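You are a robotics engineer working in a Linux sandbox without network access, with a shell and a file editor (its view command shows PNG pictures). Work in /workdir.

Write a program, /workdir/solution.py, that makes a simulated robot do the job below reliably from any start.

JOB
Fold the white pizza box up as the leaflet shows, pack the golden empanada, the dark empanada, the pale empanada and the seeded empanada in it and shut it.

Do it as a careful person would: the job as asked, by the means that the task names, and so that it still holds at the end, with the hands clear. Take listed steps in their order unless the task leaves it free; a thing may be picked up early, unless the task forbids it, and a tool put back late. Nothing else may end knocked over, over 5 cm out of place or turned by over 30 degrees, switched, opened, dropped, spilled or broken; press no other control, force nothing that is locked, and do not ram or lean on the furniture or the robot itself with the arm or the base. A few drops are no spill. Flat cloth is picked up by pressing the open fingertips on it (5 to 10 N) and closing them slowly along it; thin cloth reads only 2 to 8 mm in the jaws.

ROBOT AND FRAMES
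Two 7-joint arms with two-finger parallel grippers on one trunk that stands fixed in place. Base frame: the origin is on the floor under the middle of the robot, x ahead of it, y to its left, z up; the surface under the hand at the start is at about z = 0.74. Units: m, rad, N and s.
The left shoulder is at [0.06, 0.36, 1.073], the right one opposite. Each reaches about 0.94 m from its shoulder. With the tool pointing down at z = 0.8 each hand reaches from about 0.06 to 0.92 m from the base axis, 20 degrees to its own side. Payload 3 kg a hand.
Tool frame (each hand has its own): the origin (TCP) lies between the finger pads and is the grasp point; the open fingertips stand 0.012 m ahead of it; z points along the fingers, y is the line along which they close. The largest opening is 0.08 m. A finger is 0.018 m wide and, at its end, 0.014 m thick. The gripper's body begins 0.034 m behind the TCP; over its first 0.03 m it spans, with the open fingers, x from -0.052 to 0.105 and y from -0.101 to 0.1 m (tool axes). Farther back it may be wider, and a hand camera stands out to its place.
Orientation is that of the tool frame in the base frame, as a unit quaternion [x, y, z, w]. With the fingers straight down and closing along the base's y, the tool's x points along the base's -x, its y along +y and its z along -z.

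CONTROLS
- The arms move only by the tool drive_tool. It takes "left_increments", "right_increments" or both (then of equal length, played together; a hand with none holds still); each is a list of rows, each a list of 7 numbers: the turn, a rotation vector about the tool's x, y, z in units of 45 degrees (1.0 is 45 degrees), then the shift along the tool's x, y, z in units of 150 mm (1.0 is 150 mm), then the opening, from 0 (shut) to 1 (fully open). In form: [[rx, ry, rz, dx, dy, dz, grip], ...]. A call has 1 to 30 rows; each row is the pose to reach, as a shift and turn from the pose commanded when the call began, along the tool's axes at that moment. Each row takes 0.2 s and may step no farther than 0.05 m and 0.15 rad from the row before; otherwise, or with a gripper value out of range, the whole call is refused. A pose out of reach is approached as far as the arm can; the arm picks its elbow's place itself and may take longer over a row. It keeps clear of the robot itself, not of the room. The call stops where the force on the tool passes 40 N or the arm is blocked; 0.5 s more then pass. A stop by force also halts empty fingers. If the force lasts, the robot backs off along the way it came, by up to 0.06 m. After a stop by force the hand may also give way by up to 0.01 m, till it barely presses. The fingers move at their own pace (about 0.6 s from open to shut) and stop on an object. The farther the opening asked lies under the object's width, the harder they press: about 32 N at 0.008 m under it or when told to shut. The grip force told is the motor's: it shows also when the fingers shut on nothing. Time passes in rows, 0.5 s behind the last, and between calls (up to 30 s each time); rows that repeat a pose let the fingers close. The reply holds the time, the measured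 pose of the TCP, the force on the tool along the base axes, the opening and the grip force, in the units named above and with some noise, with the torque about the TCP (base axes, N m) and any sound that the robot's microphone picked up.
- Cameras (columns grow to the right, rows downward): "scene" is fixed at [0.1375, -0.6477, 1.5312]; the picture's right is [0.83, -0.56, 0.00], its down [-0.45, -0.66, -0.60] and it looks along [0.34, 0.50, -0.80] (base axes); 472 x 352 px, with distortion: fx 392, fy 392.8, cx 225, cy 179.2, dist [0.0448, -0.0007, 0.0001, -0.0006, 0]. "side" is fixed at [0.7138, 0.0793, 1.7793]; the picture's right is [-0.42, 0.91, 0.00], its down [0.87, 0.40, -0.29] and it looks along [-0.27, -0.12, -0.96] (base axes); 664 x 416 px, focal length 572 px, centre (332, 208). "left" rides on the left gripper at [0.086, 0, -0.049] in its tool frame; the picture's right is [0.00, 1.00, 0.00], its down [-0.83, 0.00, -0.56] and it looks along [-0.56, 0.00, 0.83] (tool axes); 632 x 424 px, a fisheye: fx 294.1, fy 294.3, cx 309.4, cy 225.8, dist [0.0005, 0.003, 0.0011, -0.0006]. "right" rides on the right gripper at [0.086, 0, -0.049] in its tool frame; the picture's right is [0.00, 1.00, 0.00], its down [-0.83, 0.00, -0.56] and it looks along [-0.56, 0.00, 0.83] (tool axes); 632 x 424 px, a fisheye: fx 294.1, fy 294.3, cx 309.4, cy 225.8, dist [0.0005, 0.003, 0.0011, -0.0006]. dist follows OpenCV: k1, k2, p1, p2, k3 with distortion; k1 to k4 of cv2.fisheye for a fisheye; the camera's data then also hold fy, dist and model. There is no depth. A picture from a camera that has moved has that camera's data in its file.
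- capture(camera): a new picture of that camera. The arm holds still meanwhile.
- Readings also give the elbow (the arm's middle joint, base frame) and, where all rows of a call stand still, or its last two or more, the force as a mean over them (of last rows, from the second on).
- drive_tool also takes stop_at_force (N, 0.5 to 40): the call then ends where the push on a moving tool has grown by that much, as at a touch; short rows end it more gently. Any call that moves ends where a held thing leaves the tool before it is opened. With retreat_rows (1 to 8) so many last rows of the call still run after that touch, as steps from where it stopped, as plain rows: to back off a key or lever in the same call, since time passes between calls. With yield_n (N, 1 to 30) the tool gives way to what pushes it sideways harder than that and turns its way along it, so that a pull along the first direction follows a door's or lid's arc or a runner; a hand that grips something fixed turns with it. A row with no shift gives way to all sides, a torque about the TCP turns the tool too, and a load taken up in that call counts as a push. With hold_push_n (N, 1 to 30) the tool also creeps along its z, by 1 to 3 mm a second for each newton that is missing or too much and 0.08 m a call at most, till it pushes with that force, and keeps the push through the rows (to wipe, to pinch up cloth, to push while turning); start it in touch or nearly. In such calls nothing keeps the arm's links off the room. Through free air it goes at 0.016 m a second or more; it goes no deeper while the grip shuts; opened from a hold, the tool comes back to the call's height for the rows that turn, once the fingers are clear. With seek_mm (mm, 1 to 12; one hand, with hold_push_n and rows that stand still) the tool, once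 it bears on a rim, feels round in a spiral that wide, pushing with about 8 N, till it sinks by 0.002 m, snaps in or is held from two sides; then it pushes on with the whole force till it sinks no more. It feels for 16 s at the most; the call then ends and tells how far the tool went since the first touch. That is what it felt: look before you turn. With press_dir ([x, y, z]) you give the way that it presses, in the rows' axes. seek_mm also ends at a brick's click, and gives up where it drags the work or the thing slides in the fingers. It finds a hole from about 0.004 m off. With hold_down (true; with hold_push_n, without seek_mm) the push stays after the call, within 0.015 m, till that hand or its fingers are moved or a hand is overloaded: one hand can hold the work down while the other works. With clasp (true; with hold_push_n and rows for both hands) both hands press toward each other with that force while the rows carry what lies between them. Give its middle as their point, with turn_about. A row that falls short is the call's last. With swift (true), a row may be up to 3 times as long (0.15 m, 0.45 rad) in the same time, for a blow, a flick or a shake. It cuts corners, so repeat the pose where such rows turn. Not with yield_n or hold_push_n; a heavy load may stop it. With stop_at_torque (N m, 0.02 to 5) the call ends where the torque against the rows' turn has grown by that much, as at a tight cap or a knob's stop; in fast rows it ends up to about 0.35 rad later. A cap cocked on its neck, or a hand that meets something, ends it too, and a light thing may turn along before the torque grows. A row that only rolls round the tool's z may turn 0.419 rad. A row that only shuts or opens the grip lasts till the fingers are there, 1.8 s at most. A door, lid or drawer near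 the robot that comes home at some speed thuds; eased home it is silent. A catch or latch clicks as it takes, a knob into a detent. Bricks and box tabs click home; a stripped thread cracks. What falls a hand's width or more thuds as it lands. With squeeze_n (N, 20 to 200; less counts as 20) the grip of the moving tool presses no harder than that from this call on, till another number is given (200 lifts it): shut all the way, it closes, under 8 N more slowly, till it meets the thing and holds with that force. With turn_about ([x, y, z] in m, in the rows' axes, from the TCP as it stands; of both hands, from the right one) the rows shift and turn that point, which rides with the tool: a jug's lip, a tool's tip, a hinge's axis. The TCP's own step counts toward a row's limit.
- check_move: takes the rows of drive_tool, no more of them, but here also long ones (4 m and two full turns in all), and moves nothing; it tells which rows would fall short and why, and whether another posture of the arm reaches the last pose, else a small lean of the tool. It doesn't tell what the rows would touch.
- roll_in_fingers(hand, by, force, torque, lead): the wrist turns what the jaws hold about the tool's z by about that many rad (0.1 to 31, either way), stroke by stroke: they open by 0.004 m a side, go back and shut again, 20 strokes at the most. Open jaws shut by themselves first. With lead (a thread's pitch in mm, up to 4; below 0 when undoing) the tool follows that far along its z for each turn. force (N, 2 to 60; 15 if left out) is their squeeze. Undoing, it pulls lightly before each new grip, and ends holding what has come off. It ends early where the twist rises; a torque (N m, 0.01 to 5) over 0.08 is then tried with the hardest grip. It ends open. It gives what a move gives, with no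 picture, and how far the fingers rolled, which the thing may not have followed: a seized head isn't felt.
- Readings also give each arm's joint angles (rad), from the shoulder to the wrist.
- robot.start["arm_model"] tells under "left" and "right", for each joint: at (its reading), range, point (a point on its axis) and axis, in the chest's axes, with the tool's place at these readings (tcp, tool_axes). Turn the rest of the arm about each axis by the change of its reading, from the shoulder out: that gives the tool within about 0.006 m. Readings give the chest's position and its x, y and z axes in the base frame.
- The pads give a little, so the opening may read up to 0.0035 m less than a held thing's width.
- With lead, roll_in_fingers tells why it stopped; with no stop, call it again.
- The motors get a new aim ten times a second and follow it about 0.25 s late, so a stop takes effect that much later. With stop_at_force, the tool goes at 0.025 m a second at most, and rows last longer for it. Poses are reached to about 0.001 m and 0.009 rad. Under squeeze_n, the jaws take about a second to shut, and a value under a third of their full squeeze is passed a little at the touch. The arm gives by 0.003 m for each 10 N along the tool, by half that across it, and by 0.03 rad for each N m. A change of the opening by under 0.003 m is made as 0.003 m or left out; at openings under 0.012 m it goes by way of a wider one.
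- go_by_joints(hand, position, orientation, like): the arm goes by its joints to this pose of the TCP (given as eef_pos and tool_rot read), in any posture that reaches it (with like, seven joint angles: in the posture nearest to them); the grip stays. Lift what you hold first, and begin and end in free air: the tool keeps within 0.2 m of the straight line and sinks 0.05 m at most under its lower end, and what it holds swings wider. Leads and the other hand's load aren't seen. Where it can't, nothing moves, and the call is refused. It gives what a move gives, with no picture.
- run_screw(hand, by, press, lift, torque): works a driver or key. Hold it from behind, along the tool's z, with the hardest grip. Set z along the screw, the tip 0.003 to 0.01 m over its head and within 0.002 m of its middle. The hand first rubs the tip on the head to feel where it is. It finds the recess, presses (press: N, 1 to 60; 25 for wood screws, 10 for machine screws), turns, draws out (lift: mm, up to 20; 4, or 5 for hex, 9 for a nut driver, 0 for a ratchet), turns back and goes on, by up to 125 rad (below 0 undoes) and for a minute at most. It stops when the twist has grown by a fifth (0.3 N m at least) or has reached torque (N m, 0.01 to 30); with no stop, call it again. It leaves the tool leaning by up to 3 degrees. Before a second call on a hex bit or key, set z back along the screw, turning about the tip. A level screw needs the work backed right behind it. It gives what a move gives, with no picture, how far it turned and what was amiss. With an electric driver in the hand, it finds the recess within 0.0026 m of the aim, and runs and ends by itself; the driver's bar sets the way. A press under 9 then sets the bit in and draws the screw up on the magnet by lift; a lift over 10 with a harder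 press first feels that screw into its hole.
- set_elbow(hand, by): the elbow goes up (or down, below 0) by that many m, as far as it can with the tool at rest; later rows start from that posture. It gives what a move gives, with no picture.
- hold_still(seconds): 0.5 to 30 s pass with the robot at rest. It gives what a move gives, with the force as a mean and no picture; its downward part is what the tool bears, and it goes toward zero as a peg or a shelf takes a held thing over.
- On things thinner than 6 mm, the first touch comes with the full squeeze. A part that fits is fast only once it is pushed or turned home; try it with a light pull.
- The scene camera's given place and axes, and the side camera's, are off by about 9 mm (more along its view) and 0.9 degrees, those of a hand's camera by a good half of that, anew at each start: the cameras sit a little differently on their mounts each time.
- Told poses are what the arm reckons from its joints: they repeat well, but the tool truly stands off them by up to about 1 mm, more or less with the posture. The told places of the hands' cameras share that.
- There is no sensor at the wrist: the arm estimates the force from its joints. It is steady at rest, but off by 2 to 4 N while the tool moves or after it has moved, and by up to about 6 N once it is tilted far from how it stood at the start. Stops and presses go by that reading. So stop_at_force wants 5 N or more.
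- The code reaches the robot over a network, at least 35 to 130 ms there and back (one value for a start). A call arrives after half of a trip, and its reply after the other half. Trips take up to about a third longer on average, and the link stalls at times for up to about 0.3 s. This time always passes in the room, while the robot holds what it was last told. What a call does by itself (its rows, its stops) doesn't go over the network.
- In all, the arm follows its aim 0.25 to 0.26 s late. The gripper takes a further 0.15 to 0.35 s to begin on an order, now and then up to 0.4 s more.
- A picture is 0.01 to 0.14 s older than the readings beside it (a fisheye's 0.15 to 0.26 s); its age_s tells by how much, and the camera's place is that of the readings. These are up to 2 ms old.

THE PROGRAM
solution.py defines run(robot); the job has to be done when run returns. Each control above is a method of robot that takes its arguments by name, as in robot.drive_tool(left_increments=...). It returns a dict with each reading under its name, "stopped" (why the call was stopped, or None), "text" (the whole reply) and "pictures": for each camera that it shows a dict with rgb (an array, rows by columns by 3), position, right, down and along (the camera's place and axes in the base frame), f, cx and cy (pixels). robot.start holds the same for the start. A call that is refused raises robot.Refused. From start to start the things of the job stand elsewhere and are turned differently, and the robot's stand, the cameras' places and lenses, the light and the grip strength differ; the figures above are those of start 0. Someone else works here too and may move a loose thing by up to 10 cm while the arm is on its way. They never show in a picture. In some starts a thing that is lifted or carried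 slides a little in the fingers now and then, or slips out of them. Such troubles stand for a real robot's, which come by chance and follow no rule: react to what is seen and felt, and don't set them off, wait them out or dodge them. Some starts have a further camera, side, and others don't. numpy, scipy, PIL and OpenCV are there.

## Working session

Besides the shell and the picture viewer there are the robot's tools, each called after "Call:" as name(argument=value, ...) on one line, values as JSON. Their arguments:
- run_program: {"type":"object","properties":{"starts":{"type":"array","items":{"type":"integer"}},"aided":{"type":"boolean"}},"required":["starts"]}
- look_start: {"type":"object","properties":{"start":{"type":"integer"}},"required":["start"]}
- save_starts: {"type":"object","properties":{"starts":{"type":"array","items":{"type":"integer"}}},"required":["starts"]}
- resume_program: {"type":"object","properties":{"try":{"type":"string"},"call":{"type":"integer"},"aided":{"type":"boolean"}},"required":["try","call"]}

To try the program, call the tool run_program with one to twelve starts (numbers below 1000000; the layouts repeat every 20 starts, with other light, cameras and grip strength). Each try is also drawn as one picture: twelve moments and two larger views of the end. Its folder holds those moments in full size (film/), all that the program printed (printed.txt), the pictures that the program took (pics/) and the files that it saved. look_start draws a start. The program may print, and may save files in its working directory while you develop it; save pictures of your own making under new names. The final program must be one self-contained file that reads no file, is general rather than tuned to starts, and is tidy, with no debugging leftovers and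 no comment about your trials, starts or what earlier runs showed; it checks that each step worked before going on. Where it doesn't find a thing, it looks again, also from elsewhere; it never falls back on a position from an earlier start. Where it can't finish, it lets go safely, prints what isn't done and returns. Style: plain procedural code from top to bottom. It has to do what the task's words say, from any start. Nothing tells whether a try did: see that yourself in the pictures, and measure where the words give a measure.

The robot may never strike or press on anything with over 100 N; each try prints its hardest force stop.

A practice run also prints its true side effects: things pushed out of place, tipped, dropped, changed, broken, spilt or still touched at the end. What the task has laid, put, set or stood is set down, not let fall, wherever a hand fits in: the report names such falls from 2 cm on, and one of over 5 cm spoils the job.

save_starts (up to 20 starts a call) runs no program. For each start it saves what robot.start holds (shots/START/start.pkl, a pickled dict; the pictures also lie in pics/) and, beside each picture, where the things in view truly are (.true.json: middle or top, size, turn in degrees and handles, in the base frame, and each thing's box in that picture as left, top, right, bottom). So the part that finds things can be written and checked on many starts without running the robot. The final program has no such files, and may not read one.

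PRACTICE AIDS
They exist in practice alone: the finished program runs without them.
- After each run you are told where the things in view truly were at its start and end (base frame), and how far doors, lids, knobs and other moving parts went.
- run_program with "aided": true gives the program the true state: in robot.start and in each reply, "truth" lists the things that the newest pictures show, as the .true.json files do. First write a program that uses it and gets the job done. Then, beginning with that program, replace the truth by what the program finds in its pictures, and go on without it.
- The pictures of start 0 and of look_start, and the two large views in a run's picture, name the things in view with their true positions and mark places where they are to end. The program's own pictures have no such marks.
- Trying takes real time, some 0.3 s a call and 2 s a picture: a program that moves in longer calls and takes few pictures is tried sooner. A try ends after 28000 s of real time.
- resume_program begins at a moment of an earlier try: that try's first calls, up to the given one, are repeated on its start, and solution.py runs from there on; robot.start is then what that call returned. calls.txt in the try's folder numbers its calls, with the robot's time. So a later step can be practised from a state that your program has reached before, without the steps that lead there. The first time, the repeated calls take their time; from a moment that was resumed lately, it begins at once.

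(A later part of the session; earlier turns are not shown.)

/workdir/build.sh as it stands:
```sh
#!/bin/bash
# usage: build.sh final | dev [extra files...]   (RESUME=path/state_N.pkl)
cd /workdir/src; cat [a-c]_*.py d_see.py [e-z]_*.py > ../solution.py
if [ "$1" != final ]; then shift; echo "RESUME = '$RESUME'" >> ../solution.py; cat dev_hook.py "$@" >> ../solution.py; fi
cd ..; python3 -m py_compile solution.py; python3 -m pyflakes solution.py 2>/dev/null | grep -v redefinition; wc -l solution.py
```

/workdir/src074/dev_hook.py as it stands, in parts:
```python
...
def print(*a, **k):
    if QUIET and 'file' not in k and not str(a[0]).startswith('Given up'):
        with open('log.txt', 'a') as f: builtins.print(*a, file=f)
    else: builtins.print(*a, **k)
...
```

```bash
cd /workdir && cat src/a_head.py src/b_move.py src/i_pack.py src/z_run.py
```

```text
"""Fold the pizza box as the leaflet shows, pack the four empanadas and shut the lid.

Lengths are in m and angles in degrees. The box frame lies on the table under the middle of the
box's floor: Y runs toward the lid, X toward the side wall that is to face the robot.
"""
import re
from contextlib import suppress
from types import SimpleNamespace

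import cv2
import numpy as np
from scipy.optimize import least_squares
from scipy.spatial.transform import Rotation

TABLE = 0.74
CARD = 0.003
WALL_TOP = 0.055
SPRING_BACK = 0.565
X, Y, Z = np.eye(3)
HANDS = ('left', 'right')
SHOULDER = {'left': np.array([0.06, 0.36]), 'right': np.array([0.06, -0.36])}
PARK = {'left': np.array([0.40, 0.36, 1.04]), 'right': np.array([0.44, -0.55, 1.04])}
RESTING_JOINTS = [0, -0.5, 0, 2.6, 0, 1, 0]
CAMERA = np.array([0.086, 0, -0.049])
TIP = 0.012
FINGER = 0.014
HALF_FINGER = 0.009
OPEN = 0.08
STIFFNESS = 2700
STAND_EDGE = 0.163
LEAFLET_WIDTH = 0.42
LEAFLET_SLOPE = 1.37
BOARD_TOP = 0.014
BOARD = np.array([(x * 0.08, y * 0.13, BOARD_TOP) for x, y in ((1, 1), (-1, 1), (-1, -1), (1, -1))])

S = SimpleNamespace()


class Trouble(Exception):
    """A step did not go as planned."""


# ---------------------------------------------------------------- frames and motion

def turn(axis, degrees):
    return cv2.Rodrigues(np.asarray(axis, float) * np.radians(degrees))[0]


def wrap(degrees):
    return (degrees + 180) % 360 - 180


def heading(vector):
    return np.degrees(np.arctan2(vector[1], vector[0]))


def posture(yaw=0, pitch=0, roll=0):
    """Fingers down, the camera toward yaw; pitch leans the hand toward its camera, roll toward its y."""
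    return turn(Z, yaw) @ np.diag([1.0, -1, -1]) @ turn(Y, -pitch) @ turn(X, roll)


def box_axes():
    return turn(Z, S.box[2])


def to_base(point):
    return np.array([S.box[0], S.box[1], TABLE]) + np.asarray(point, float) @ box_axes().T


def to_box(point):
    return (np.asarray(point, float) - [S.box[0], S.box[1], TABLE]) @ box_axes()


def on_box(point, rotation, contact=(0, 0, TIP), opening=None):
    """The tool pose that brings a point of the tool to a point of the box."""
    rotation = box_axes() @ rotation
    return to_base(point) - rotation @ contact, rotation, opening


def tool(hand):
    return np.array(S.reply[hand + '_eef_pos']), Rotation.from_quat(S.reply[hand + '_tool_rot']).as_matrix()


def tool_point(hand, contact):
    position, rotation = tool(hand)
    return to_box(position + rotation @ contact)


def force(hand):
    return np.array(S.reply[hand + '_ft_force']) @ box_axes()


def wait(seconds):
    S.reply = S.robot.hold_still(seconds=seconds)
    S.clicks += S.reply['text'].count('click')


def fill_in(paths, step):
    """Rows for each hand that run through its poses (position, rotation, opening) in step with the other."""
    rows = {hand: [S.aim[hand]] for hand in paths}
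    for poses in zip(*paths.values()):
        legs = {}
        for hand, pose in zip(paths, poses):
            start = rows[hand][-1]
            end = [old if new is None else new for old, new in zip(start, pose)]
            legs[hand] = start, end, Rotation.from_matrix(start[1].T @ end[1]).as_rotvec()
        count = max(max(np.linalg.norm(end[0] - start[0]) / step, np.linalg.norm(spin) / 0.14)
                    for start, end, spin in legs.values())
        count = max(1, int(np.ceil(count - 1e-6)))
        for hand, (start, end, spin) in legs.items():
            rows[hand] += [(start[0] + (end[0] - start[0]) * share,
                            start[1] @ Rotation.from_rotvec(spin * share).as_matrix(), end[2])
                           for share in np.arange(1, count + 1) / count]
    return {hand: poses[1:] for hand, poses in rows.items()}


def increment(origin, pose):
    spin = Rotation.from_matrix(origin[1].T @ pose[1]).as_rotvec() / np.radians(45)
    shift = (pose[0] - origin[0]) @ origin[1] / 0.15
    return [float(value) for value in (*spin, *shift, np.clip(pose[2] / OPEN, 0, 1))]


def drive(paths, step=0.04, check=None, **options):
    """Move the hands through their poses; None in a pose keeps that part. Returns why it stopped, if it did.

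    A call also ends where something between the pads comes off them; then the move goes on, after the check if there is one."""
    for _ in range(40):
        rows = fill_in(paths, step)
        S.reply = S.robot.drive_tool(**options, **{
            hand + '_increments': [increment(S.aim[hand], pose) for pose in poses[:30]] for hand, poses in rows.items()})
        S.clicks += S.reply['text'].count('click')
        stopped = S.reply['stopped']
        for hand, poses in rows.items():
            last, short = poses[:30][-1], stopped or hand + ' hand out of reach' in S.reply['text']
            S.aim[hand] = (*tool(hand), last[2]) if short else last
        loose = re.search(r'row (\d+).*left the tool', stopped or '')
        paths = {hand: poses[int(loose[1]) - 1 if loose else 30:] for hand, poses in rows.items()}
        if stopped and not loose or not any(paths.values()):
            break
        if loose and check:
            check()
    return stopped


def move(hand, *poses, step=0.04, **options):
    stopped = drive({hand: poses}, step, **options)
    if stopped:
        raise Trouble(f'a move of the {hand} hand has {stopped}')


def shifted(hand, offset):
    """The hand's aim, shifted along the box's axes."""
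    return S.aim[hand][0] + box_axes() @ offset, None, None


def grip(hand, opening):
    drive({hand: [(None, None, opening)]})


def reach(hand, *poses, step=0.04, **options):
    """A move through free air that has to arrive."""
    goal = fill_in({hand: poses}, 1)[hand][-1]
    for _ in range(3):
        move(hand, *poses, step=step, **options)
        position, rotation = tool(hand)
        if (np.linalg.norm(position - goal[0]) < 0.0025
                and Rotation.from_matrix(rotation.T @ goal[1]).magnitude() < 0.025):
            return
        wait(0.5)
        S.aim[hand], poses = (*tool(hand), goal[2]), (goal,)
    raise Trouble(f'the {hand} hand does not reach its place')


def wrist_angle(hand, position, rotation):
    """The camera's heading, counted on the side of the wrist's dead zone that the wrist can turn through."""
    side = 1 if hand == 'left' else -1
    radial = heading(position[:2] - SHOULDER[hand])
    return radial + side * ((side * (heading(rotation[:, 0]) - radial) + 42) % 360 - 42)


def rise(hand, height):
    """Straight up, till the fingertips are that high over the table."""
    for _ in range(3):
        position, rotation = tool(hand)
        if np.linalg.norm(S.aim[hand][0] - position) > 0.02:
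            S.aim[hand] = position, rotation, S.aim[hand][2]
        top = np.array([*S.aim[hand][0][:2], TABLE + height + TIP])
        if position[2] > top[2] - 0.003 or not drive({hand: [(top, None, None)]}):
            return
    raise Trouble(f'the {hand} hand does not come free')


def fly(hand, pose, height=0.13):
    """Up, across and down to a pose; the wrist turns the way that its range allows."""
    rise(hand, height)
    start, end = S.aim[hand], np.array([*pose[0][:2], max(pose[0][2], TABLE + height + TIP)])
    first, last = wrist_angle(hand, *start[:2]), wrist_angle(hand, end, pose[1])
    lean = Rotation.from_matrix(start[1].T @ turn(Z, first - last) @ pose[1]).as_rotvec()
    path = [(start[0] + (end - start[0]) * share,
             turn(Z, (last - first) * share) @ start[1] @ Rotation.from_rotvec(lean * share).as_matrix(), pose[2])
            for share in (0.25, 0.5, 0.75, 1, 1)]
    reach(hand, *path, pose)


def park(hand, height=0.13):
    """To the hand's parking place. An elbow that has swung out is raised first, and the joints are unwound there."""
    rise(hand, height)
    way, elbow = tool(hand)[0][:2] - SHOULDER[hand], S.reply[hand + '_elbow'][:2] - SHOULDER[hand]
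    if abs(np.linalg.det([way, elbow])) > 0.13 * np.linalg.norm(way):
        S.reply = S.robot.set_elbow(hand=hand, by=0.3)
        S.aim[hand] = (*tool(hand), S.aim[hand][2])
    with suppress(Trouble):
        fly(hand, (PARK[hand], posture(180), None), height)
    with suppress(S.robot.Refused):
        S.reply = S.robot.go_by_joints(hand=hand, position=PARK[hand].tolist(), orientation=[0, 1, 0, 0], like=RESTING_JOINTS)
        S.aim[hand] = (*(tool(hand) if S.reply['stopped'] else (PARK[hand], posture(180))), S.aim[hand][2])
    if np.linalg.norm(tool(hand)[0] - PARK[hand]) > 0.05:
        raise Trouble(f'the {hand} hand does not get out of the way')


def viewpoint(place, height, yaw=180, pitch=-22):
    """The tool pose that holds the hand's camera that high over a place on the table."""
    rotation = posture(yaw, pitch)
    return np.array([place[0], place[1], TABLE + height]) - rotation @ CAMERA, rotation, OPEN


# ---------------------------------------------------------------- packing

KINDS = ('golden', 'dark', 'pale', 'seeded')
SLOTS = np.array([(-0.045, 0.037, 0), (0.045, 0.037, 180), (-0.045, -0.031, 0), (0.045, -0.031, 180)])
RIM = np.array([(0.0435 * np.cos(a), 0.047 * np.sin(a) - 0.022, 0) for a in np.linspace(0, np.pi, 9)]
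               + [(x, -0.022, 0) for x in (-0.022, 0, 0.022)])
FOOTPRINT = np.vstack([RIM, RIM / 2, [(x, y, 0) for x in (-0.009, 0.009) for y in (-0.04, 0.04)]])
BOX_CORNER = np.array([0.1015, 0.0916, WALL_TOP])
OVER_WALL = 0.075
OVER_BOARD = 0.05
PALM_OVER_WALL = 0.0095


def kind_of(empanada):
    if not 0.69 < empanada.tint < 0.85:
        return 'pale' if empanada.tint > 0.8 else 'dark'
    return 'seeded' if empanada.specks > 0.027 else 'golden'


def in_box(place):
    """Where a place on the table (x, y, yaw) lies in the box's frame."""
    return np.array([*to_box((*place[:2], TABLE))[:2], place[2] - S.box[2]])


def ground(place):
    """How high what lies at that place rests over the table."""
    if np.all(np.abs(in_frame(np.array([*place[:2], 0]), S.board))[:2] < BOARD[0, :2]):
        return BOARD_TOP
    return CARD if np.all(np.abs(in_box(place)[:2]) < BOX_CORNER[:2]) else 0


def over(place, height, yaw, opening=None):
    return np.array([place[0], place[1], TABLE + height + TIP]), posture(yaw), opening


def holds():
    """Whether the left fingers press on something; a reading that says no is taken again."""
    if S.reply['left_grasp_force'] < 0.6:
        wait(0.6)
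    return S.reply['left_grasp_force'] >= 0.6


def close_softly():
    """Close the left fingers on an empanada with about 2 N, a millimetre tighter at each try.

    They move by whole millimetres, and squeeze on unless that takes them a little past the opening asked. So their
    width is read at several steps on the way, and the last step asked for is a third of a millimetre short."""
    widest, opening = S.aim['left'][2], 0.0481
    for _ in range(7):
        widths, forces = [], []
        for step in np.linspace(widest, opening + 0.004, int((widest - opening) / 0.0035)):
            grip('left', step)
            widths.append(S.reply['left_width'])
        gone = np.array(widths) - widths[-1]
        width = widths[-1] + np.mean(gone - np.round(gone, 3))
        grip('left', width - round(width - opening, 3) + 0.00033)
        for _ in range(3):
            wait(0.5)
            forces.append(S.reply['left_grasp_force'])
        if np.mean(forces) > 1.4:
            return
        opening = S.reply['left_width'] - 0.001
    raise Trouble('the fingers find no empanada')


def nearest_empanada(view, place, extent):
    found = find_empanadas(view, place, extent, ground(place) + 0.01)
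    if not found:
        raise Trouble('the empanada is no longer there')
    return min(found, key=lambda empanada: np.linalg.norm(empanada.place[:2] - place[:2]))


def hand_yaw(place):
    """The left hand's turn along a place's direction, or against it if that suits the wrist better."""
    return min((place[2], place[2] + 180), key=lambda yaw: abs(wrap(yaw - heading(place[:2] - SHOULDER['left']) - 138)))


def fingertips(opening):
    return np.array([(x, s * (opening / 2 + y), 0) for x in (-HALF_FINGER, 0, HALF_FINGER) for y in (0, FINGER) for s in (-1, 1)])


def clearance(points, place, empanadas, height):
    """How far points, given in the frame of a place, stay off these empanadas and off what else stands above that height."""
    points = points @ turn(Z, place[2]).T + [*place[:2], 0]
    gaps = [beyond_rim(in_frame(points, empanada)) for empanada in empanadas]
    gaps += [(np.abs(in_frame(points, middle)) - corner)[:, :2].max(1)
             for middle, corner in ((S.box, BOX_CORNER), (S.board, BOARD[0])) if corner[2] > height]
    return np.min(gaps)


def lower(place, height, yaw):
    """The fingertips down to that height beside an empanada, the last of the way so slowly that a touch does no harm."""
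    move('left', over(place, ground(place) + 0.033, yaw))
    move('left', over(place, height, yaw), step=0.002, stop_at_force=6)


def push_clear(place, others):
    """Push an empanada with the shut fingers to where they can get round it."""
    def plan(way, length):
        forward = np.array([*turn(Z, way)[:2, 0], 0])
        behind = -(RIM @ turn(Z, place[2] - way).T)[:, 0].min() + HALF_FINGER
        start = np.array([*(place - forward * (behind + 0.006))[:2], way])
        pushed = place + forward * length
        end = start + forward * (length + (0.006 if height else 0.012))
        room = min(0.008, clearance(fingertips(0.066), pushed, others, height),
                   *(clearance(fingertips(0), spot, others, BOARD_TOP) for spot in np.linspace(start, end, 4)),
                   *(clearance(RIM, spot, others, height) + 0.005 for spot in np.linspace(place, pushed, 3)[1:]))
        on_edge = any(ground(pushed + shift) != height for shift in 0.02 * np.array([X, -X, Y, -Y]))
        return room - 0.05 * length - 0.004 * on_edge, start, end, end - forward * 0.005

    height = ground(place)
    options = (plan(way, length) for way in range(0, 360, 10) for length in (0.015, 0.03, 0.045, 0.06, 0.08))
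    _, start, *stops = max(options, key=lambda option: option[0])
    yaw = hand_yaw(start)
    fly('left', over(start, OVER_WALL, yaw, 0), OVER_WALL)
    lower(start, BOARD_TOP + 0.0025, yaw)
    for stop in stops:
        move('left', over(stop, BOARD_TOP + 0.0025, yaw), step=0.004)


def pick(place, others):
    """Take the empanada there across its middle, low and softly. Returns the hand's turn against it."""
    park('left', ceiling())
    yaw = hand_yaw(place)
    view = view_from('left', place[:2] + turn(Z, yaw)[:2, 0] * 0.035, 0.2, yaw, 0)
    place = nearest_empanada(view, place, 0.03).place
    yaw += wrap(2 * (place[2] - yaw)) / 2
    openings = [opening for opening in (0.066, 0.06) if clearance(fingertips(opening), place, others, ground(place)) > 0.004]
    if not openings:
        push_clear(place, others)
        raise Trouble('the empanada had to be pushed clear first')
    fly('left', over(place, OVER_WALL, yaw, openings[0]), OVER_WALL)
    if np.linalg.norm(nearest_empanada(snap('left'), place, 0.03).place[:2] - place[:2]) > 0.007:
        raise Trouble('the empanada has moved')
    beside_box = np.all(np.abs(in_box(place)[:2]) < BOX_CORNER[:2] + 0.12)
    lower(place, max(ground(place) + 0.002, PALM_OVER_WALL * beside_box), yaw)
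    close_softly()
    return wrap(yaw - place[2])


def check_hold():
    if not holds():
        raise Trouble('the empanada has slipped out')


def set_down(place, yaw):
    """Lower the empanada and let it go only where it rests. An arm that does not get that far is unwound first."""
    pose = over(place, PALM_OVER_WALL, yaw)
    for _ in range(3):
        check_hold()
        if drive({'left': [pose]}, check=check_hold, stop_at_force=7) or np.linalg.norm(tool('left')[0] - pose[0]) < 0.005:
            return grip('left', 0.056)
        park('left', ceiling())
        fly('left', over(place, OVER_BOARD, yaw), ceiling())
    raise Trouble('the hand does not get down to the floor')


def put(slot, flip):
    """Carry the empanada low to the box, lift it over the front wall and set it down on the floor."""
    gate, place, yaw = to_base((slot[0], -0.16, 0)), to_base((*slot[:2], 0)), S.box[2] + slot[2] + flip
    height = OVER_BOARD if to_box(tool('left')[0])[1] < -0.14 else OVER_WALL
    rise('left', height)
    check_hold()
    fly('left', over(gate, height, yaw), height)
    check_hold()
    move('left', over(gate, OVER_WALL, yaw), *[over(place, OVER_WALL, yaw)] * 2, over(place, OVER_BOARD, yaw))
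    set_down(place, yaw)
    rise('left', OVER_WALL)


def look_into_box(laid):
    """Where empanadas lie in the box, in its frame: those seen, and any that was laid there and does not show."""
    found = find_empanadas(look(None, 'left'), S.box, 0.1, CARD + 0.01)
    seen = [in_box(empanada.place) for empanada in found if ground(empanada.place) == CARD]
    return seen + [place for place in laid if all(np.linalg.norm((place - other)[:2]) > 0.035 for other in seen)]


def room_among(packed):
    """The place for one more empanada and the fingers: the first free slot, moved as far as it takes to clear the others."""
    def cost(place):
        points = FOOTPRINT @ turn(Z, place[2]).T + [*place[:2], 0]
        overlap = sum(np.maximum(-beyond_rim(in_frame(points, other)), 0).sum() for other in packed)
        return 2 * overlap + min(np.linalg.norm(place - slot) + 0.01 * (k // 2) + 0.001 * k for k, slot in enumerate(SLOTS))

    return min((np.array([x, y, yaw]) for x in np.arange(-0.048, 0.049, 0.003) for y in np.arange(-0.033, 0.042, 0.002)
                for yaw in (0, 180)), key=cost)


def find_loose(places):
    """The empanadas outside the box, the clearest first, sought from over these places."""
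    for middle in places:
        view = view_from('left', (min(middle[0], 0.62), min(middle[1], 0.36)), 0.34)
        _, S.board = max((0.5, S.board), find_board(view), key=lambda hit: hit[0])
        found = [empanada for empanada in find_empanadas(view, middle, 0.22, BOARD_TOP + 0.01)
                 if ground(empanada.place) != CARD and empanada.score > 0.63]
        if found:
            return found
    return []


def pack():
    """Lay the empanadas into the box, the back row first, till all four lie there and none outside."""
    park('right', ceiling())
    laid = []
    for _ in range(16):
        packed, board = look_into_box(laid), S.board[:2]
        lacking = len(KINDS) - len(packed)
        elsewhere = [(board + to_base(-Y * 0.1)[:2]) / 2, to_base(-Y * 0.14), board + (0.1, 0.1), board - (0.1, -0.1)]
        loose = find_loose([board] + (elsewhere if lacking > 0 else []))
        if not loose:
            if lacking > 0:
                raise Trouble('an empanada is not to be found')
            park('left', ceiling())
            return
        first = min(loose[:max(lacking, 1)], key=lambda empanada: KINDS.index(kind_of(empanada)))
        try:
            slot = room_among(packed)
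            put(slot, pick(first.place, [empanada.place for empanada in loose if empanada is not first]))
            laid.append(slot)
        except Trouble as trouble:
            print(trouble)
            if 0.03 < S.aim['left'][2] < 0.056:
                if holds():
                    drive({'left': [over(tool('left')[0], PALM_OVER_WALL, heading(tool('left')[1][:, 0]))]}, stop_at_force=6)
                grip('left', 0.058)
    raise Trouble('the empanadas do not get into the box')


# ---------------------------------------------------------------- the job

def work(stage, panel, action, done):
    """Do a step at its place, and again till the picture shows that it has worked."""
    for _ in range(6):
        if done():
            return
        bring_to(stage)
        attempt(action, panel)
    if not done():
        raise Trouble(f'the {panel} does not stay as it should')


def crease(name, stage, fold, least, aim):
    """Overfold a panel by as much as it springs back, and by more if it then still stands short."""
    def action():
        angle = min(held[-1] * aim / S.angles[name] if S.angles[name] > 0.45 * held[-1] else aim / SPRING_BACK, 172)
        fold(name, angle)
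        held.append(angle)

    held = [np.inf]
    work(stage, name, action, lambda: S.angles[name] >= least)


def lid_angle():
    return S.angles['back'] + S.angles['lid']


def do_job(to_do):
    survey()
    look()
    for side in SIDES:
        crease(side + ' wall', side + ' wall', fold_up, 83, 88)
    to_do.remove('side walls')
    for side in SIDES:
        for end in ENDS:
            crease(f'{side} {end} ear', side + ' ears', fold_ear, 78, 83 if end == 'front' else 85)
    to_do.remove('ears')
    work('front', 'front', fold_front, lambda: S.clicks >= 2 and S.angles['front'] > 85)
    S.fast = FRONT_HOME
    S.angles.update(FRONT_HOME)
    to_do.remove('front wall')
    for side in SIDES:
        crease(side + ' wing', side + ' wing', fold_up, 87.5, 89)
    crease('flap', 'lid', fold_up, 65, 71)
    to_do.remove('wings and flap')
    work('lid', 'back', lift_lid, lambda: lid_angle() > 15)
    work('lid', 'back', raise_back, lambda: S.angles['back'] > 28)
    to_do.remove('back wall')
    pack()
    to_do.remove('packing')
    work('lid', 'back', shut_lid, lambda: lid_angle() > 178.5)
    to_do.remove('shutting the lid')


def run(robot):
    S.robot, S.reply, S.clicks = robot, robot.start, 0
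    S.box, S.doubted = np.array([0.5, -0.2, 180.0]), np.zeros(2)
    S.angles, S.fast = dict.fromkeys(PANELS, 0.0), {}
    S.aim = {hand: (*tool(hand), OPEN) for hand in HANDS}
    to_do = ['side walls', 'ears', 'front wall', 'wings and flap', 'back wall', 'packing', 'shutting the lid']
    try:
        do_job(to_do)
    except (Trouble, robot.Refused) as trouble:
        print(f'Given up, as {trouble}. Not done: {", ".join(to_do)}.')
        with suppress(Trouble, robot.Refused):
            let_go()
```

```bash
cd /workdir && cat src/c_model.py src/e_plan.py src/f_look.py
```

```text
# ---------------------------------------------------------------- the box's shape

def both_halves(half):
    return half + [(-x, y) for x, y in half[::-1]]


def cut_out():
    """Each panel of the flat blank: what it hangs on, its crease (a point, the way across it), its outline."""
    panels = {
        'floor': (None, (0, 0), (0, 0), both_halves([(0.1015, -0.0916), (0.1015, 0.0916)])),
        'front': ('floor', (0, -0.0916), (0, -1), both_halves([(0.1025, -0.1426), (0.1025, -0.0916)])),
        'top': ('front', (0, -0.1426), (0, -1), both_halves([(0.099, -0.1494), (0.099, -0.1426)])),
        'inner': ('top', (0, -0.1494), (0, -1), both_halves([
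            (0.039, -0.1977), (0.039, -0.2003), (0.072, -0.2003), (0.072, -0.1977), (0.0955, -0.1977), (0.0985, -0.1494)])),
        'back': ('floor', (0, 0.0916), (0, 1), both_halves([(0.101, 0.0916), (0.101, 0.1425)])),
        'lid': ('back', (0, 0.1425), (0, 1), both_halves([(0.097, 0.1425), (0.097, 0.3155)])),
        'flap': ('lid', (0, 0.3155), (0, 1), both_halves([(0.0918, 0.3155), (0.0803, 0.359)]))}
    wall = [(0.1015, -0.088), (0.1523, -0.088), (0.1523, 0.088), (0.1015, 0.088)]
    ear = [(0.1045, 0.088), (0.1503, 0.088), (0.1503, 0.1285), (0.1405, 0.1475), (0.1045, 0.1475)]
    wing = [(0.097, 0.1497), (0.113, 0.156), (0.1255, 0.170), (0.1397, 0.1965), (0.1397, 0.2925), (0.097, 0.3085)]
    for side, s in SIDES.items():
        panels[side + ' wall'] = 'floor', (s * 0.1015, 0), (s, 0), [(s * x, y) for x, y in wall]
        panels[side + ' wing'] = 'lid', (s * 0.097, 0), (s, 0), [(s * x, y) for x, y in wing]
        for end, e in ENDS.items():
            panels[f'{side} {end} ear'] = side + ' wall', (0, e * 0.088), (0, e), [(s * x, e * y) for x, y in ear]
    return {name: SimpleNamespace(parent=parent, crease=np.array([*crease, CARD / 2]), out=np.array([*out, 0.0]),
                                  outline=np.array([(*corner, CARD / 2) for corner in outline]))
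            for name, (parent, crease, out, outline) in panels.items()}


SIDES = {'near': 1, 'far': -1}
ENDS = {'front': -1, 'back': 1}
PANELS = cut_out()
NUMBER = {name: number for number, name in enumerate(PANELS)}


def folded(angles):
    """The turns and the shifts that take the panels from the flat blank to where these crease angles put them."""
    places = {None: (np.eye(3), np.zeros(3))}
    for name, panel in PANELS.items():
        rotation, shift = places[panel.parent]
        bend = turn((panel.out[1], -panel.out[0], 0), angles[name])
        places[name] = rotation @ bend, shift + rotation @ (panel.crease - bend @ panel.crease)
    return [np.array(column[1:]) for column in zip(*places.values())]


def on_panels(places, numbers, points):
    """Where points of the flat blank, each on the panel of that number, lie in the folded box."""
    return np.einsum('nij,nj->ni', places[0][numbers], points) + places[1][numbers]


def sides_of(outline):
    """Start, end and outward direction of each side of an outline, but for the tiny ones."""
    for start, end in zip(outline, np.roll(outline, -1, axis=0)):
        if np.linalg.norm(end - start) > 0.005:
            out = np.cross(end - start, Z) / np.linalg.norm(end - start)
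            yield start, end, out * np.sign(out @ (start - outline.mean(0)))


def edge_pieces():
    """The flat blank's slots, cut edges and creases in short pieces. A crease's piece names two panels."""
    pieces = [(0, 0, np.array([s * x, -0.0841 - e * 0.0026, CARD / 2]), X * 0.007, Y * e)
              for s in (-1, 1) for x in (0.047, 0.065) for e in (-1, 1)]
    for name, panel in PANELS.items():
        hinged = [other for other in PANELS.values() if other.parent == name or other is panel and panel.parent]
        for start, end, out in sides_of(panel.outline):
            along = [other for other in hinged if np.abs((np.array([start, end]) - other.crease) @ other.out).max() < 1e-4]
            if not along or along[0] is panel:
                count = max(1, round(np.linalg.norm(end - start) / 0.018))
                pieces += [(NUMBER[name], NUMBER[panel.parent if along else name], start + (end - start) * (k + 0.5) / count,
                            (end - start) * 0.4 / count, out) for k in range(count)]
    return SimpleNamespace(**dict(zip(('panels', 'beyond', 'middles', 'halves', 'outs'), map(np.array, zip(*pieces)))))


EDGES = edge_pieces()
BOUNDS = np.array([np.resize([(*out, -out @ start) for start, _, out in sides_of(panel.outline)], (10, 4))
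                   for panel in PANELS.values()])


# ---------------------------------------------------------------- where to work

def stage(low, best, high, hands, borne, then=None):
    """Where the arms can do a step (x, y, yaw), how far the hands stick out, and what the table has to bear."""
    return SimpleNamespace(low=np.array(low), best=np.array(best), high=np.array(high), then=then,
                           hands=np.array(hands, float), borne=np.array([(*point, 0) for point in borne]))


STAGES = {
    'near wall': stage((0.40, -0.30, 140), (0.49, -0.20, 152), (0.58, -0.10, 162),
                       [(0.19, 0, 0)], [(0.145, 0), (0.04, 0.12)], 'far wall'),
    'far wall': stage((0.40, -0.30, 140), (0.49, -0.20, 152), (0.58, -0.10, 162),
                      [(-0.19, 0, 0), (-0.275, -0.03, 0.047), (-0.275, 0.03, 0.047)], [(0.08, 0), (0.04, 0.2)]),
    'near ears': stage((0.49, -0.30, 176), (0.52, -0.23, 182), (0.56, -0.12, 190),
                       [(0, -0.24, 0.06)], [(0.1, -0.09), (0.1, 0.09)], 'far ears'),
    'far ears': stage((0.42, -0.29, 170), (0.50, -0.23, 180), (0.54, -0.12, 186),
                      [(x, s * y, 0.062) for x, y in ((-0.213, 0.08), (-0.225, 0.125)) for s in (-1, 1)] + [(0, -0.24, 0.06)],
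                      [(0.1, -0.09), (0.1, 0.09)], 'front'),
    'front': stage((0.42, -0.37, 166), (0.49, -0.27, 180), (0.56, -0.15, 190),
                   [(0, -0.28, 0), (-0.03, -0.34, 0.04), (0.03, -0.34, 0.04)],
                   [(0.07, -0.09), (0.07, 0.09), (0, -0.2)]),
    'near wing': stage((0.48, -0.16, 140), (0.54, -0.07, 154), (0.61, 0.02, 164),
                       [(0.175, 0.215, 0), (0.185, 0.215, 0.03)], [(0.135, 0.215)], 'far wing'),
    'far wing': stage((0.48, -0.16, 140), (0.54, -0.07, 154), (0.61, 0.02, 164),
                      [(-0.175, 0.215, 0), (-0.262, 0.185, 0.047), (-0.262, 0.245, 0.047)], [(0.07, 0.215)]),
    'lid': stage((0.44, -0.17, 178), (0.50, -0.08, 184), (0.56, 0.0, 192),
                 [(0, 0.48, 0), (-0.2, 0.26, 0.07), (0, -0.11, 0)],
                 [(0.1, -0.09), (0.1, 0.09), (0.04, 0.35)])}


def in_frame(points, place):
    return (points - [place[0], place[1], 0]) @ turn(Z, place[2])


def cramp(xs, ys, yaw, points, borne):
    """For each x and y of the box: how far its points lack room, and how far the borne ones lack the table."""
    origins = np.stack(np.meshgrid(xs, ys, [0], indexing='ij'), -1)
    points, borne = origins + points @ turn(Z, yaw).T, origins + borne @ turn(Z, yaw).T
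    u, v, z = np.moveaxis(in_frame(points, S.leaflet), -1, 0)
    leaflet = np.maximum((z - u * LEAFLET_SLOPE) / np.hypot(1, LEAFLET_SLOPE), np.abs(v) - LEAFLET_WIDTH / 2)
    u, v, z = np.moveaxis(in_frame(points, S.board), -1, 0)
    board = np.maximum(np.maximum(np.abs(u) - BOARD[0, 0], np.abs(v) - BOARD[0, 1]), z - 0.035)
    stand = np.maximum(points[..., 0] - STAND_EDGE, z - 0.02)
    return sum(weight * np.maximum(wanted - room.min(-1), 0) for weight, wanted, room in (
        (3, 0.016, leaflet), (2, 0.018, board), (1, 0.008, stand), (1, 0.015, borne[..., 0] - S.table_edge)))


def card_points():
    corners = [(NUMBER[name], corner) for name, panel in PANELS.items() for corner in panel.outline]
    return on_panels(folded(S.angles), *map(np.array, zip(*corners, *zip(EDGES.panels[::2], EDGES.middles[::2]))))


def place_for(name):
    """Where the box should lie for a step, and if it can be for the next one; None if it does as well where it is."""
    def lack(step, xs, ys, yaws):
        return np.dstack([cramp(xs, ys, yaw, np.vstack([card, step.hands]), step.borne) for yaw in yaws])

    step, card = STAGES[name], card_points()
    grid = [np.arange(low, high + 1e-6, pace) for low, high, pace in zip(step.low, step.high, (0.005, 0.01, 2))]
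    places, lacks = np.stack(np.meshgrid(*grid, indexing='ij'), -1), lack(step, *grid)
    cost = 300 * lacks + (((places - step.best) / (step.high - step.low)) ** 2).sum(-1)
    best = np.argmin(cost + 30 * lack(STAGES[step.then], *grid) if step.then else cost)
    here, slack = np.array([*S.box[:2], S.box[2] % 360]), np.array([0.006, 0.01, 2.5])
    if (np.all((here > step.low - slack) & (here < step.high + slack))
            and lack(step, *here[:, None]).item() < lacks.flat[best] + 0.014):
        return None
    return places.reshape(-1, 3)[best]


def way_to(goal):
    """Places from here to the goal that keep the card off the other things."""
    points, borne = card_points(), np.array([(0.0, 0, 0)])
    change = np.array([*(goal - S.box)[:2], wrap(goal[2] - S.box[2])])
    count = int(max(np.linalg.norm(change[:2]) / 0.03, abs(change[2]) / 7.5)) + 1
    detours = np.arange(-0.12, 0.121, 0.004)
    way, last = [S.box.copy()], np.zeros(2)
    for k in range(1, count):
        x, y, yaw = S.box + change * k / count
        cost = cramp(x + detours, y + detours, yaw, points, borne) + 0.5 * (detours[:, None] ** 2 + detours ** 2)
        cost += 1.5 * ((detours[:, None] - last[0]) ** 2 + (detours - last[1]) ** 2)
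        last = detours[list(np.unravel_index(cost.argmin(), cost.shape))]
        way.append(np.array([x + last[0], y + last[1], yaw]))
    return np.array(way + [S.box + change])


# ---------------------------------------------------------------- looking

WORK_AREA = (0.3, -0.5), (0.75, 0.15)
LOOK_OVER = {'front': -0.03, 'near wing': 0.16, 'far wing': 0.16, 'flap': 0.24}
WALL_STANDS = [(wall, ear, ear) for wall in range(0, 115, 3) for ear in (0, -7, -14, -21)]
FRONT_STANDS = [(front, *curl) for front in range(0, 93, 3)
                for curl in ((0, 0), (10, 10), (25, 25), (40, 45), (55, 60), (70, 80), (96, 63), (78, 101))]
LID_STANDS = [(back, 0) for back in range(0, 93, 2)] + [(back, lid) for back in range(34, 91, 4) for lid in range(2, 93, 3)]
SURVEY = {'right': (((0.44, -0.22), 0.42, 180, -22), ((0.45, -0.22), 0.42, 180, 0), ((0.46, -0.42), 0.33, 180, -22),
                    ((0.48, -0.22), 0.33, 270, -15), ((0.48, -0.18), 0.33, 100, -15), ((0.46, 0.02), 0.33, 180, -22)),
          'left': (((0.50, 0.22), 0.42, 180, -22), ((0.46, -0.10), 0.40, 180, -22),
                   ((0.48, -0.10), 0.33, 80, -15), ((0.44, -0.22), 0.33, 225, -10))}


def ceiling():
    """How high the fingertips have to be to pass over the box."""
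    return max(0.12, card_points()[:, 2].max() + 0.075)


def view_from(hand, place, height, yaw=180, pitch=-22):
    with suppress(Trouble):
        fly(hand, viewpoint(place, height, yaw, pitch), ceiling())
    return snap(hand)


def survey():
    """Find the table's edge, the leaflet, the board and the flat blank, and measure on it how the cameras sit."""
    for _ in range(3):
        views = {}
        for hand, places in SURVEY.items():
            park(other(hand), 0.26)
            views[hand] = [view_from(hand, *place) for place in places]
        park('left', 0.26)
        S.mount = {hand: np.zeros(6) for hand in HANDS}
        cut = EDGES.panels == EDGES.beyond
        _, S.box = max((search(view, EDGES.middles[cut] + Z * CARD / 2, EDGES.outs[cut], *WORK_AREA, range(0, 360, 2))
                        for view in (views['right'][0], views['left'][1])), key=lambda hit: hit[0])
        if fit_box(views['right'] + views['left'], (12, 8, 5, 3, 3), mounts=HANDS) > 0.8:
            break
    else:
        raise Trouble('the flat box is not to be found')
    S.table_edge = find_table_edge(views['right'][0])
    _, S.leaflet = max(map(find_leaflet, (views['right'][1], views['left'][1])), key=lambda hit: hit[0])
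    _, S.board = max(map(find_board, views['left'][:2]), key=lambda hit: hit[0])


def choose_angles(views, names, choices, span):
    """Set these creases to the choice that the pictures bear out best."""
    def merit(choice):
        return sum((support(view, {**S.angles, **dict(zip(names, choice))}, span) - 0.4).sum() for view in views)

    S.angles.update(zip(names, max(choices, key=merit)))


def hanging_on(name):
    """A panel and all that hang on it."""
    return [name] + [panel for child in PANELS if PANELS[child].parent == name for panel in hanging_on(child)] if name else []


def measure(views, loose):
    """Fit the box's place and creases to the pictures; the loose panel may stand anyhow. Returns the share that fits."""
    moving = hanging_on(loose)
    fit_box(views, (12, 8, 5), without=moving)
    if loose == 'back':
        moving = ['back', 'lid']
        choose_angles(views, moving, LID_STANDS, 5)
        choose_angles(views, moving, [(back, lid) for back in S.angles['back'] + np.arange(-4, 4.1)
                                      for lid in S.angles['lid'] + np.arange(-4, 4.1) if back + lid < 183], 2)
    else:
        if len(moving) > 1:
            choose_angles(views, moving, FRONT_STANDS if loose == 'front' else WALL_STANDS, 3)
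        for name in moving:
            choose_angles(views, [name], np.arange(-30 if 'ear' in name else 0, 115, 1.5)[:, None], 1)
    return fit_box(views, (4, 3, 2), [name for name in PANELS if name in moving or S.angles[name] and name not in S.fast])


def seek_box(view, loose):
    """Search the whole picture for the box as it is folded now."""
    seen = edges_seen(view, S.angles, hanging_on(loose))
    level = np.abs(seen.halves[:, 2]) < 0.002
    away = np.where(seen.outs[:, 2:] > 0.7, seen.points - to_box(view.position), seen.outs)
    outs = np.cross(seen.halves, Z)
    outs *= np.sign((outs * away).sum(1))[:, None]
    S.box = search(view, seen.points[level], outs[level], *WORK_AREA, S.box[2] + np.arange(-70, 71, 2))[1]


def look(loose=None, hand='right'):
    """Measure from above where the box lies and how its creases stand; if it is not where it should be, seek it."""
    for again in range(6):
        box, angles = S.box.copy(), dict(S.angles)
        over = to_base(Y * (LOOK_OVER.get(loose, 0.06) if hand == 'right' else 0))
        height, yaw = max(0.32 + 0.02 * again, ceiling() + 0.12), 90 + (S.box[2] + 90) % 180
        views = [view_from(hand, over, height, yaw)]
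        if loose:
            views.append(view_from(hand, over + turn(Z, yaw) @ (0.14, -0.06, 0), height, yaw, -5))
        if measure(views, loose) > 0.7 - 0.02 * again:
            return views[0]
        S.box, S.angles = box, angles
        seek_box(view_from(hand, (0.48, -0.15), 0.5) if again % 2 else views[0], loose)
    raise Trouble('the box is not to be found')


def check_box(hand):
    """See from close by that the box has not moved, unless a look from above has just found it there again."""
    box, views = S.box.copy(), [snap(hand)]
    if len(edges_seen(views[0], S.angles).points) < 20:
        views.append(snap(other(hand)))
    before = np.concatenate([support(view, S.angles, 3) for view in views]).mean()
    after = fit_box(views, (8, 5, 3))
    shift, S.box = np.linalg.norm((S.box - box)[:2]), box
    if (before < 0.45 or shift > 0.006 and after > before + 0.1) and np.linalg.norm(box[:2] - S.doubted) > 0.003:
        S.doubted = box[:2]
        raise Trouble('the box may have moved')


def attempt(action, loose=None):
    """Try an action, take the hands away and see what has come of it."""
    try:
        action()
    except Trouble as trouble:
        print(trouble)
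    let_go()
    look(loose)


def bring_to(stage):
    """Slide the box to where the arms can do that step."""
    for _ in range(9):
        goal = place_for(stage)
        if goal is None:
            return
        attempt(lambda: slide(way_to(goal)))
    raise Trouble(f'the box does not get to its place for the {stage}')
```

```bash
cd /workdir && ./build.sh final && cp solution.py v/solution_082.py && grep -nE "truth|pickle|open\(|RESUME|import " solution.py; python3 - <<'E'
import ast,re
src=open('/workdir/solution.py').read()
t=ast.parse(src)
names=[]
for n in t.body:
    if isinstance(n,(ast.FunctionDef,ast.ClassDef)): names.append(n.name)
    elif isinstance(n,ast.Assign):
        for x in n.targets:
            for y in ast.walk(x):
                if isinstance(y,ast.Name): names.append(y.id)
print('unused',[n for n in names if len(re.findall(r'\b'+n+r'\b',src))<2])
print('dups',[n for n in set(names) if names.count(n)>1])
print(max(map(len,src.splitlines())))
E
```

```text
1435 solution.py
6:import re
7:from contextlib import suppress
8:from types import SimpleNamespace
10:import cv2
11:import numpy as np
12:from scipy.optimize import least_squares
13:from scipy.spatial.transform import Rotation
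unused []
dups []
130
```

Call:
run_program(starts=[140,141,142,143,144,145,146,147,148,149,150,151])

```text
start 140: the program ran to its end; ended at 1190 s after 634 calls; force stops 0; side effects: none; picture: runs/082_start140/film.png
truly, at the start (base frame, m): white pizza box middle [0.485, -0.126, 0.741], turned 156.0 degrees; golden empanada middle [0.522, 0.342, 0.767], turned -68.0 degrees; white pizza box inside top [0.485, -0.127, 0.743], turned 156.0 degrees; dark empanada middle [0.451, 0.305, 0.767], turned -61.0 degrees; pale empanada middle [0.575, 0.232, 0.767], turned -59.0 degrees; seeded empanada middle [0.503, 0.198, 0.767], turned -66.0 degrees; serving board middle [0.51, 0.269, 0.747], turned -154.0 degrees; leaflet middle [0.793, -0.141, 0.873], turned -92.0 degrees; white pizza box left side middle [0.601, -0.178, 0.741], turned to 0.0 degrees (shut 90.0, open 0.0); white pizza box left front ear middle [0.649, -0.071, 0.741], turned to -0.0 degrees (shut 90.0, open 0.0); white pizza box front wall middle [0.534, -0.019, 0.741], turned to -0.0 degrees (shut 90.0, open 0.0); white pizza box wall top middle [0.545, 0.007, 0.741], turned to -0.0 degrees (shut 90.0, open 0.0); white pizza box left back ear middle [0.553, -0.285, 0.741], turned to 0.0 degrees (shut 90.0, open 0.0); white pizza box inner wall middle [0.557, 0.033, 0.741], turned to -0.0 degrees (shut 90.0, open 0.0); white pizza box back wall middle [0.437, -0.233, 0.741], turned to -0.0 degrees (shut 90.0, open 0.0); white pizza box right side middle [0.369, -0.073, 0.741], turned to 0.0 degrees (shut 90.0, open 0.0)
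truly, at the end (base frame, m): white pizza box middle [0.503, -0.08, 0.741], turned -177.0 degrees; golden empanada middle [0.546, -0.116, 0.756], turned -177.0 degrees; white pizza box inside top [0.503, -0.082, 0.743], turned -177.0 degrees; dark empanada middle [0.461, -0.121, 0.756], turned 3.0 degrees; pale empanada middle [0.543, -0.047, 0.756], turned -177.0 degrees; seeded empanada middle [0.456, -0.05, 0.756], turned 4.0 degrees; serving board middle [0.51, 0.269, 0.747], turned -154.0 degrees; white pizza box lid middle [0.503, -0.087, 0.789], turned to 94.5 degrees (shut 90.0, open 0.0); white pizza box wall top middle [0.498, 0.008, 0.793], turned to 82.3 degrees (shut 90.0, open 0.0); white pizza box right lid wing middle [0.407, -0.09, 0.769], turned to 91.9 degrees (shut 90.0, open 0.0); white pizza box right side middle [0.401, -0.086, 0.767], turned to 90.0 degrees (shut 90.0, open 0.0); white pizza box right front ear middle [0.426, 0.004, 0.767], turned to 89.6 degrees (shut 90.0, open 0.0); white pizza box inner wall middle [0.498, 0.004, 0.768], turned to 96.8 degrees (shut 90.0, open 0.0); white pizza box lid flap middle [0.498, 0.0, 0.765], turned to 85.3 degrees (shut 90.0, open 0.0); white pizza box front wall middle [0.498, 0.011, 0.767], turned to 89.5 degrees (shut 90.0, open 0.0); white pizza box back wall middle [0.508, -0.173, 0.767], turned to 87.7 degrees (shut 90.0, open 0.0)
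truly, parts that move: white pizza box left side turns from 90 (shut) to 0 (open) degrees: 0 at the start, 0 to 148.5 on the way, 89.6 at the end; white pizza box left front ear turns from 90 (shut) to 0 (open) degrees: -0 at the start, -35 to 144.3 on the way, 89.6 at the end; white pizza box front wall turns from 90 (shut) to 0 (open) degrees: -0 at the start, -0 to 90.7 on the way, 89.5 at the end; white pizza box wall top turns from 90 (shut) to 0 (open) degrees: -0 at the start, -0 to 98.1 on the way, 82.3 at the end; white pizza box left back ear turns from 90 (shut) to 0 (open) degrees: 0 at the start, -34.9 to 147.9 on the way, 89.5 at the end; white pizza box inner wall turns from 90 (shut) to 0 (open) degrees: -0 at the start, -0 to 110.4 on the way, 96.8 at the end; white pizza box back wall turns from 90 (shut) to 0 (open) degrees: -0 at the start, -0.5 to 90.5 on the way, 87.7 at the end; white pizza box right side turns from 90 (shut) to 0 (open) degrees: 0 at the start, 0 to 149.9 on the way, 90 at the end

start 141: the program ran to its end; ended at 1288 s after 692 calls; force stops 1, the hardest at 40 N; side effects: none; picture: runs/082_start141/film.png
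truly, at the start (base frame, m): white pizza box middle [0.455, -0.273, 0.741], turned 171.0 degrees; golden empanada middle [0.431, 0.119, 0.767], turned 117.0 degrees; white pizza box inside top [0.455, -0.275, 0.743], turned 171.0 degrees; dark empanada middle [0.499, 0.161, 0.767], turned 124.0 degrees; pale empanada middle [0.37, 0.224, 0.767], turned 126.0 degrees; seeded empanada middle [0.439, 0.263, 0.767], turned 119.0 degrees; white pizza box left side middle [0.581, -0.292, 0.741], turned to 0.0 degrees (shut 90.0, open 0.0); leaflet middle [0.791, -0.179, 0.873], turned -92.0 degrees; white pizza box left back ear middle [0.564, -0.408, 0.741], turned to 0.0 degrees (shut 90.0, open 0.0); white pizza box left front ear middle [0.598, -0.176, 0.741], turned to -0.0 degrees (shut 90.0, open 0.0); white pizza box back wall middle [0.438, -0.389, 0.741], turned to -0.0 degrees (shut 90.0, open 0.0); white pizza box front wall middle [0.473, -0.157, 0.741], turned to -0.0 degrees (shut 90.0, open 0.0); white pizza box wall top middle [0.477, -0.129, 0.741], turned to -0.0 degrees (shut 90.0, open 0.0); white pizza box inner wall middle [0.481, -0.101, 0.741], turned to -0.0 degrees (shut 90.0, open 0.0); white pizza box left lid wing middle [0.536, -0.521, 0.741], turned to 0.0 degrees (shut 90.0, open 0.0); serving board middle [0.438, 0.192, 0.747], turned 31.0 degrees
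truly, at the end (base frame, m): white pizza box middle [0.502, -0.08, 0.741], turned -177.0 degrees; golden empanada middle [0.549, -0.116, 0.756], turned -180.0 degrees; white pizza box inside top [0.503, -0.082, 0.743], turned -177.0 degrees; dark empanada middle [0.459, -0.12, 0.756], turned 3.0 degrees; pale empanada middle [0.546, -0.046, 0.756], turned -175.0 degrees; seeded empanada middle [0.454, -0.052, 0.756], turned 6.0 degrees; white pizza box lid middle [0.503, -0.088, 0.79], turned to 94.0 degrees (shut 90.0, open 0.0); white pizza box wall top middle [0.497, 0.008, 0.793], turned to 80.0 degrees (shut 90.0, open 0.0); serving board middle [0.438, 0.192, 0.747], turned 31.0 degrees; white pizza box right lid wing middle [0.406, -0.091, 0.77], turned to 91.5 degrees (shut 90.0, open 0.0); white pizza box right side middle [0.401, -0.087, 0.767], turned to 89.7 degrees (shut 90.0, open 0.0); white pizza box right front ear middle [0.425, 0.003, 0.767], turned to 89.6 degrees (shut 90.0, open 0.0); white pizza box right back ear middle [0.435, -0.173, 0.767], turned to 89.5 degrees (shut 90.0, open 0.0); white pizza box inner wall middle [0.497, 0.004, 0.769], turned to 99.1 degrees (shut 90.0, open 0.0); white pizza box lid flap middle [0.498, 0.0, 0.766], turned to 85.8 degrees (shut 90.0, open 0.0); white pizza box front wall middle [0.497, 0.011, 0.767], turned to 89.5 degrees (shut 90.0, open 0.0)
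truly, parts that move: white pizza box left side turns from 90 (shut) to 0 (open) degrees: 0 at the start, 0 to 149 on the way, 89.6 at the end; white pizza box left back ear turns from 90 (shut) to 0 (open) degrees: 0 at the start, -37.2 to 149.1 on the way, 89.4 at the end; white pizza box left front ear turns from 90 (shut) to 0 (open) degrees: -0 at the start, -37.3 to 145.5 on the way, 89.6 at the end; white pizza box back wall turns from 90 (shut) to 0 (open) degrees: -0 at the start, -2.6 to 90.5 on the way, 87.6 at the end; white pizza box front wall turns from 90 (shut) to 0 (open) degrees: -0 at the start, -0 to 90.8 on the way, 89.5 at the end; white pizza box wall top turns from 90 (shut) to 0 (open) degrees: -0 at the start, -0 to 97.9 on the way, 80 at the end; white pizza box inner wall turns from 90 (shut) to 0 (open) degrees: -0 at the start, -0 to 107.7 on the way, 99.1 at the end; white pizza box left lid wing turns from 90 (shut) to 0 (open) degrees: 0 at the start, 0 to 155.4 on the way, 90.5 at the end
a move of the left hand has stopped in row 23 (right hand): the force on the tool passed its limit at 40 N (the readings are from after the stop); the commanded pose is now the measured one

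start 142: the program ran to its end; ended at 1170 s after 654 calls; force stops 0; side effects: none; picture: runs/082_start142/film.png
truly, at the start (base frame, m): white pizza box middle [0.474, -0.227, 0.741], turned 153.0 degrees; golden empanada middle [0.482, 0.18, 0.767], turned 109.0 degrees; white pizza box inside top [0.473, -0.228, 0.743], turned 153.0 degrees; dark empanada middle [0.555, 0.213, 0.767], turned 116.0 degrees; pale empanada middle [0.436, 0.292, 0.767], turned 118.0 degrees; seeded empanada middle [0.51, 0.322, 0.767], turned 111.0 degrees; serving board middle [0.499, 0.252, 0.747], turned 23.0 degrees; leaflet middle [0.826, -0.155, 0.873], turned -92.0 degrees; white pizza box wall top middle [0.54, -0.096, 0.741], turned to -0.0 degrees (shut 90.0, open 0.0); white pizza box inner wall middle [0.552, -0.071, 0.741], turned to -0.0 degrees (shut 90.0, open 0.0); white pizza box front wall middle [0.527, -0.122, 0.741], turned to -0.0 degrees (shut 90.0, open 0.0); white pizza box left front ear middle [0.64, -0.179, 0.741], turned to -0.0 degrees (shut 90.0, open 0.0); white pizza box left side middle [0.587, -0.284, 0.741], turned to 0.0 degrees (shut 90.0, open 0.0); white pizza box right front ear middle [0.413, -0.065, 0.741], turned to -0.0 degrees (shut 90.0, open 0.0); white pizza box right side middle [0.36, -0.169, 0.741], turned to 0.0 degrees (shut 90.0, open 0.0); white pizza box left back ear middle [0.534, -0.388, 0.741], turned to 0.0 degrees (shut 90.0, open 0.0)
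truly, at the end (base frame, m): white pizza box middle [0.505, -0.082, 0.741], turned -175.0 degrees; golden empanada middle [0.549, -0.116, 0.756], turned 179.0 degrees; white pizza box inside top [0.505, -0.084, 0.743], turned -175.0 degrees; dark empanada middle [0.465, -0.123, 0.756], turned 5.0 degrees; pale empanada middle [0.546, -0.048, 0.756], turned -174.0 degrees; seeded empanada middle [0.462, -0.054, 0.756], turned 1.0 degrees; white pizza box lid middle [0.505, -0.089, 0.789], turned to 94.5 degrees (shut 90.0, open 0.0); serving board middle [0.499, 0.252, 0.747], turned 23.0 degrees; white pizza box wall top middle [0.497, 0.006, 0.793], turned to 80.5 degrees (shut 90.0, open 0.0); white pizza box right lid wing middle [0.409, -0.095, 0.769], turned to 90.3 degrees (shut 90.0, open 0.0); white pizza box right side middle [0.404, -0.091, 0.767], turned to 89.9 degrees (shut 90.0, open 0.0); white pizza box right front ear middle [0.425, 0.0, 0.767], turned to 89.6 degrees (shut 90.0, open 0.0); white pizza box right back ear middle [0.44, -0.177, 0.767], turned to 89.5 degrees (shut 90.0, open 0.0); white pizza box inner wall middle [0.498, 0.002, 0.769], turned to 98.6 degrees (shut 90.0, open 0.0); white pizza box lid flap middle [0.498, -0.002, 0.765], turned to 85.3 degrees (shut 90.0, open 0.0); white pizza box front wall middle [0.497, 0.009, 0.767], turned to 89.5 degrees (shut 90.0, open 0.0)
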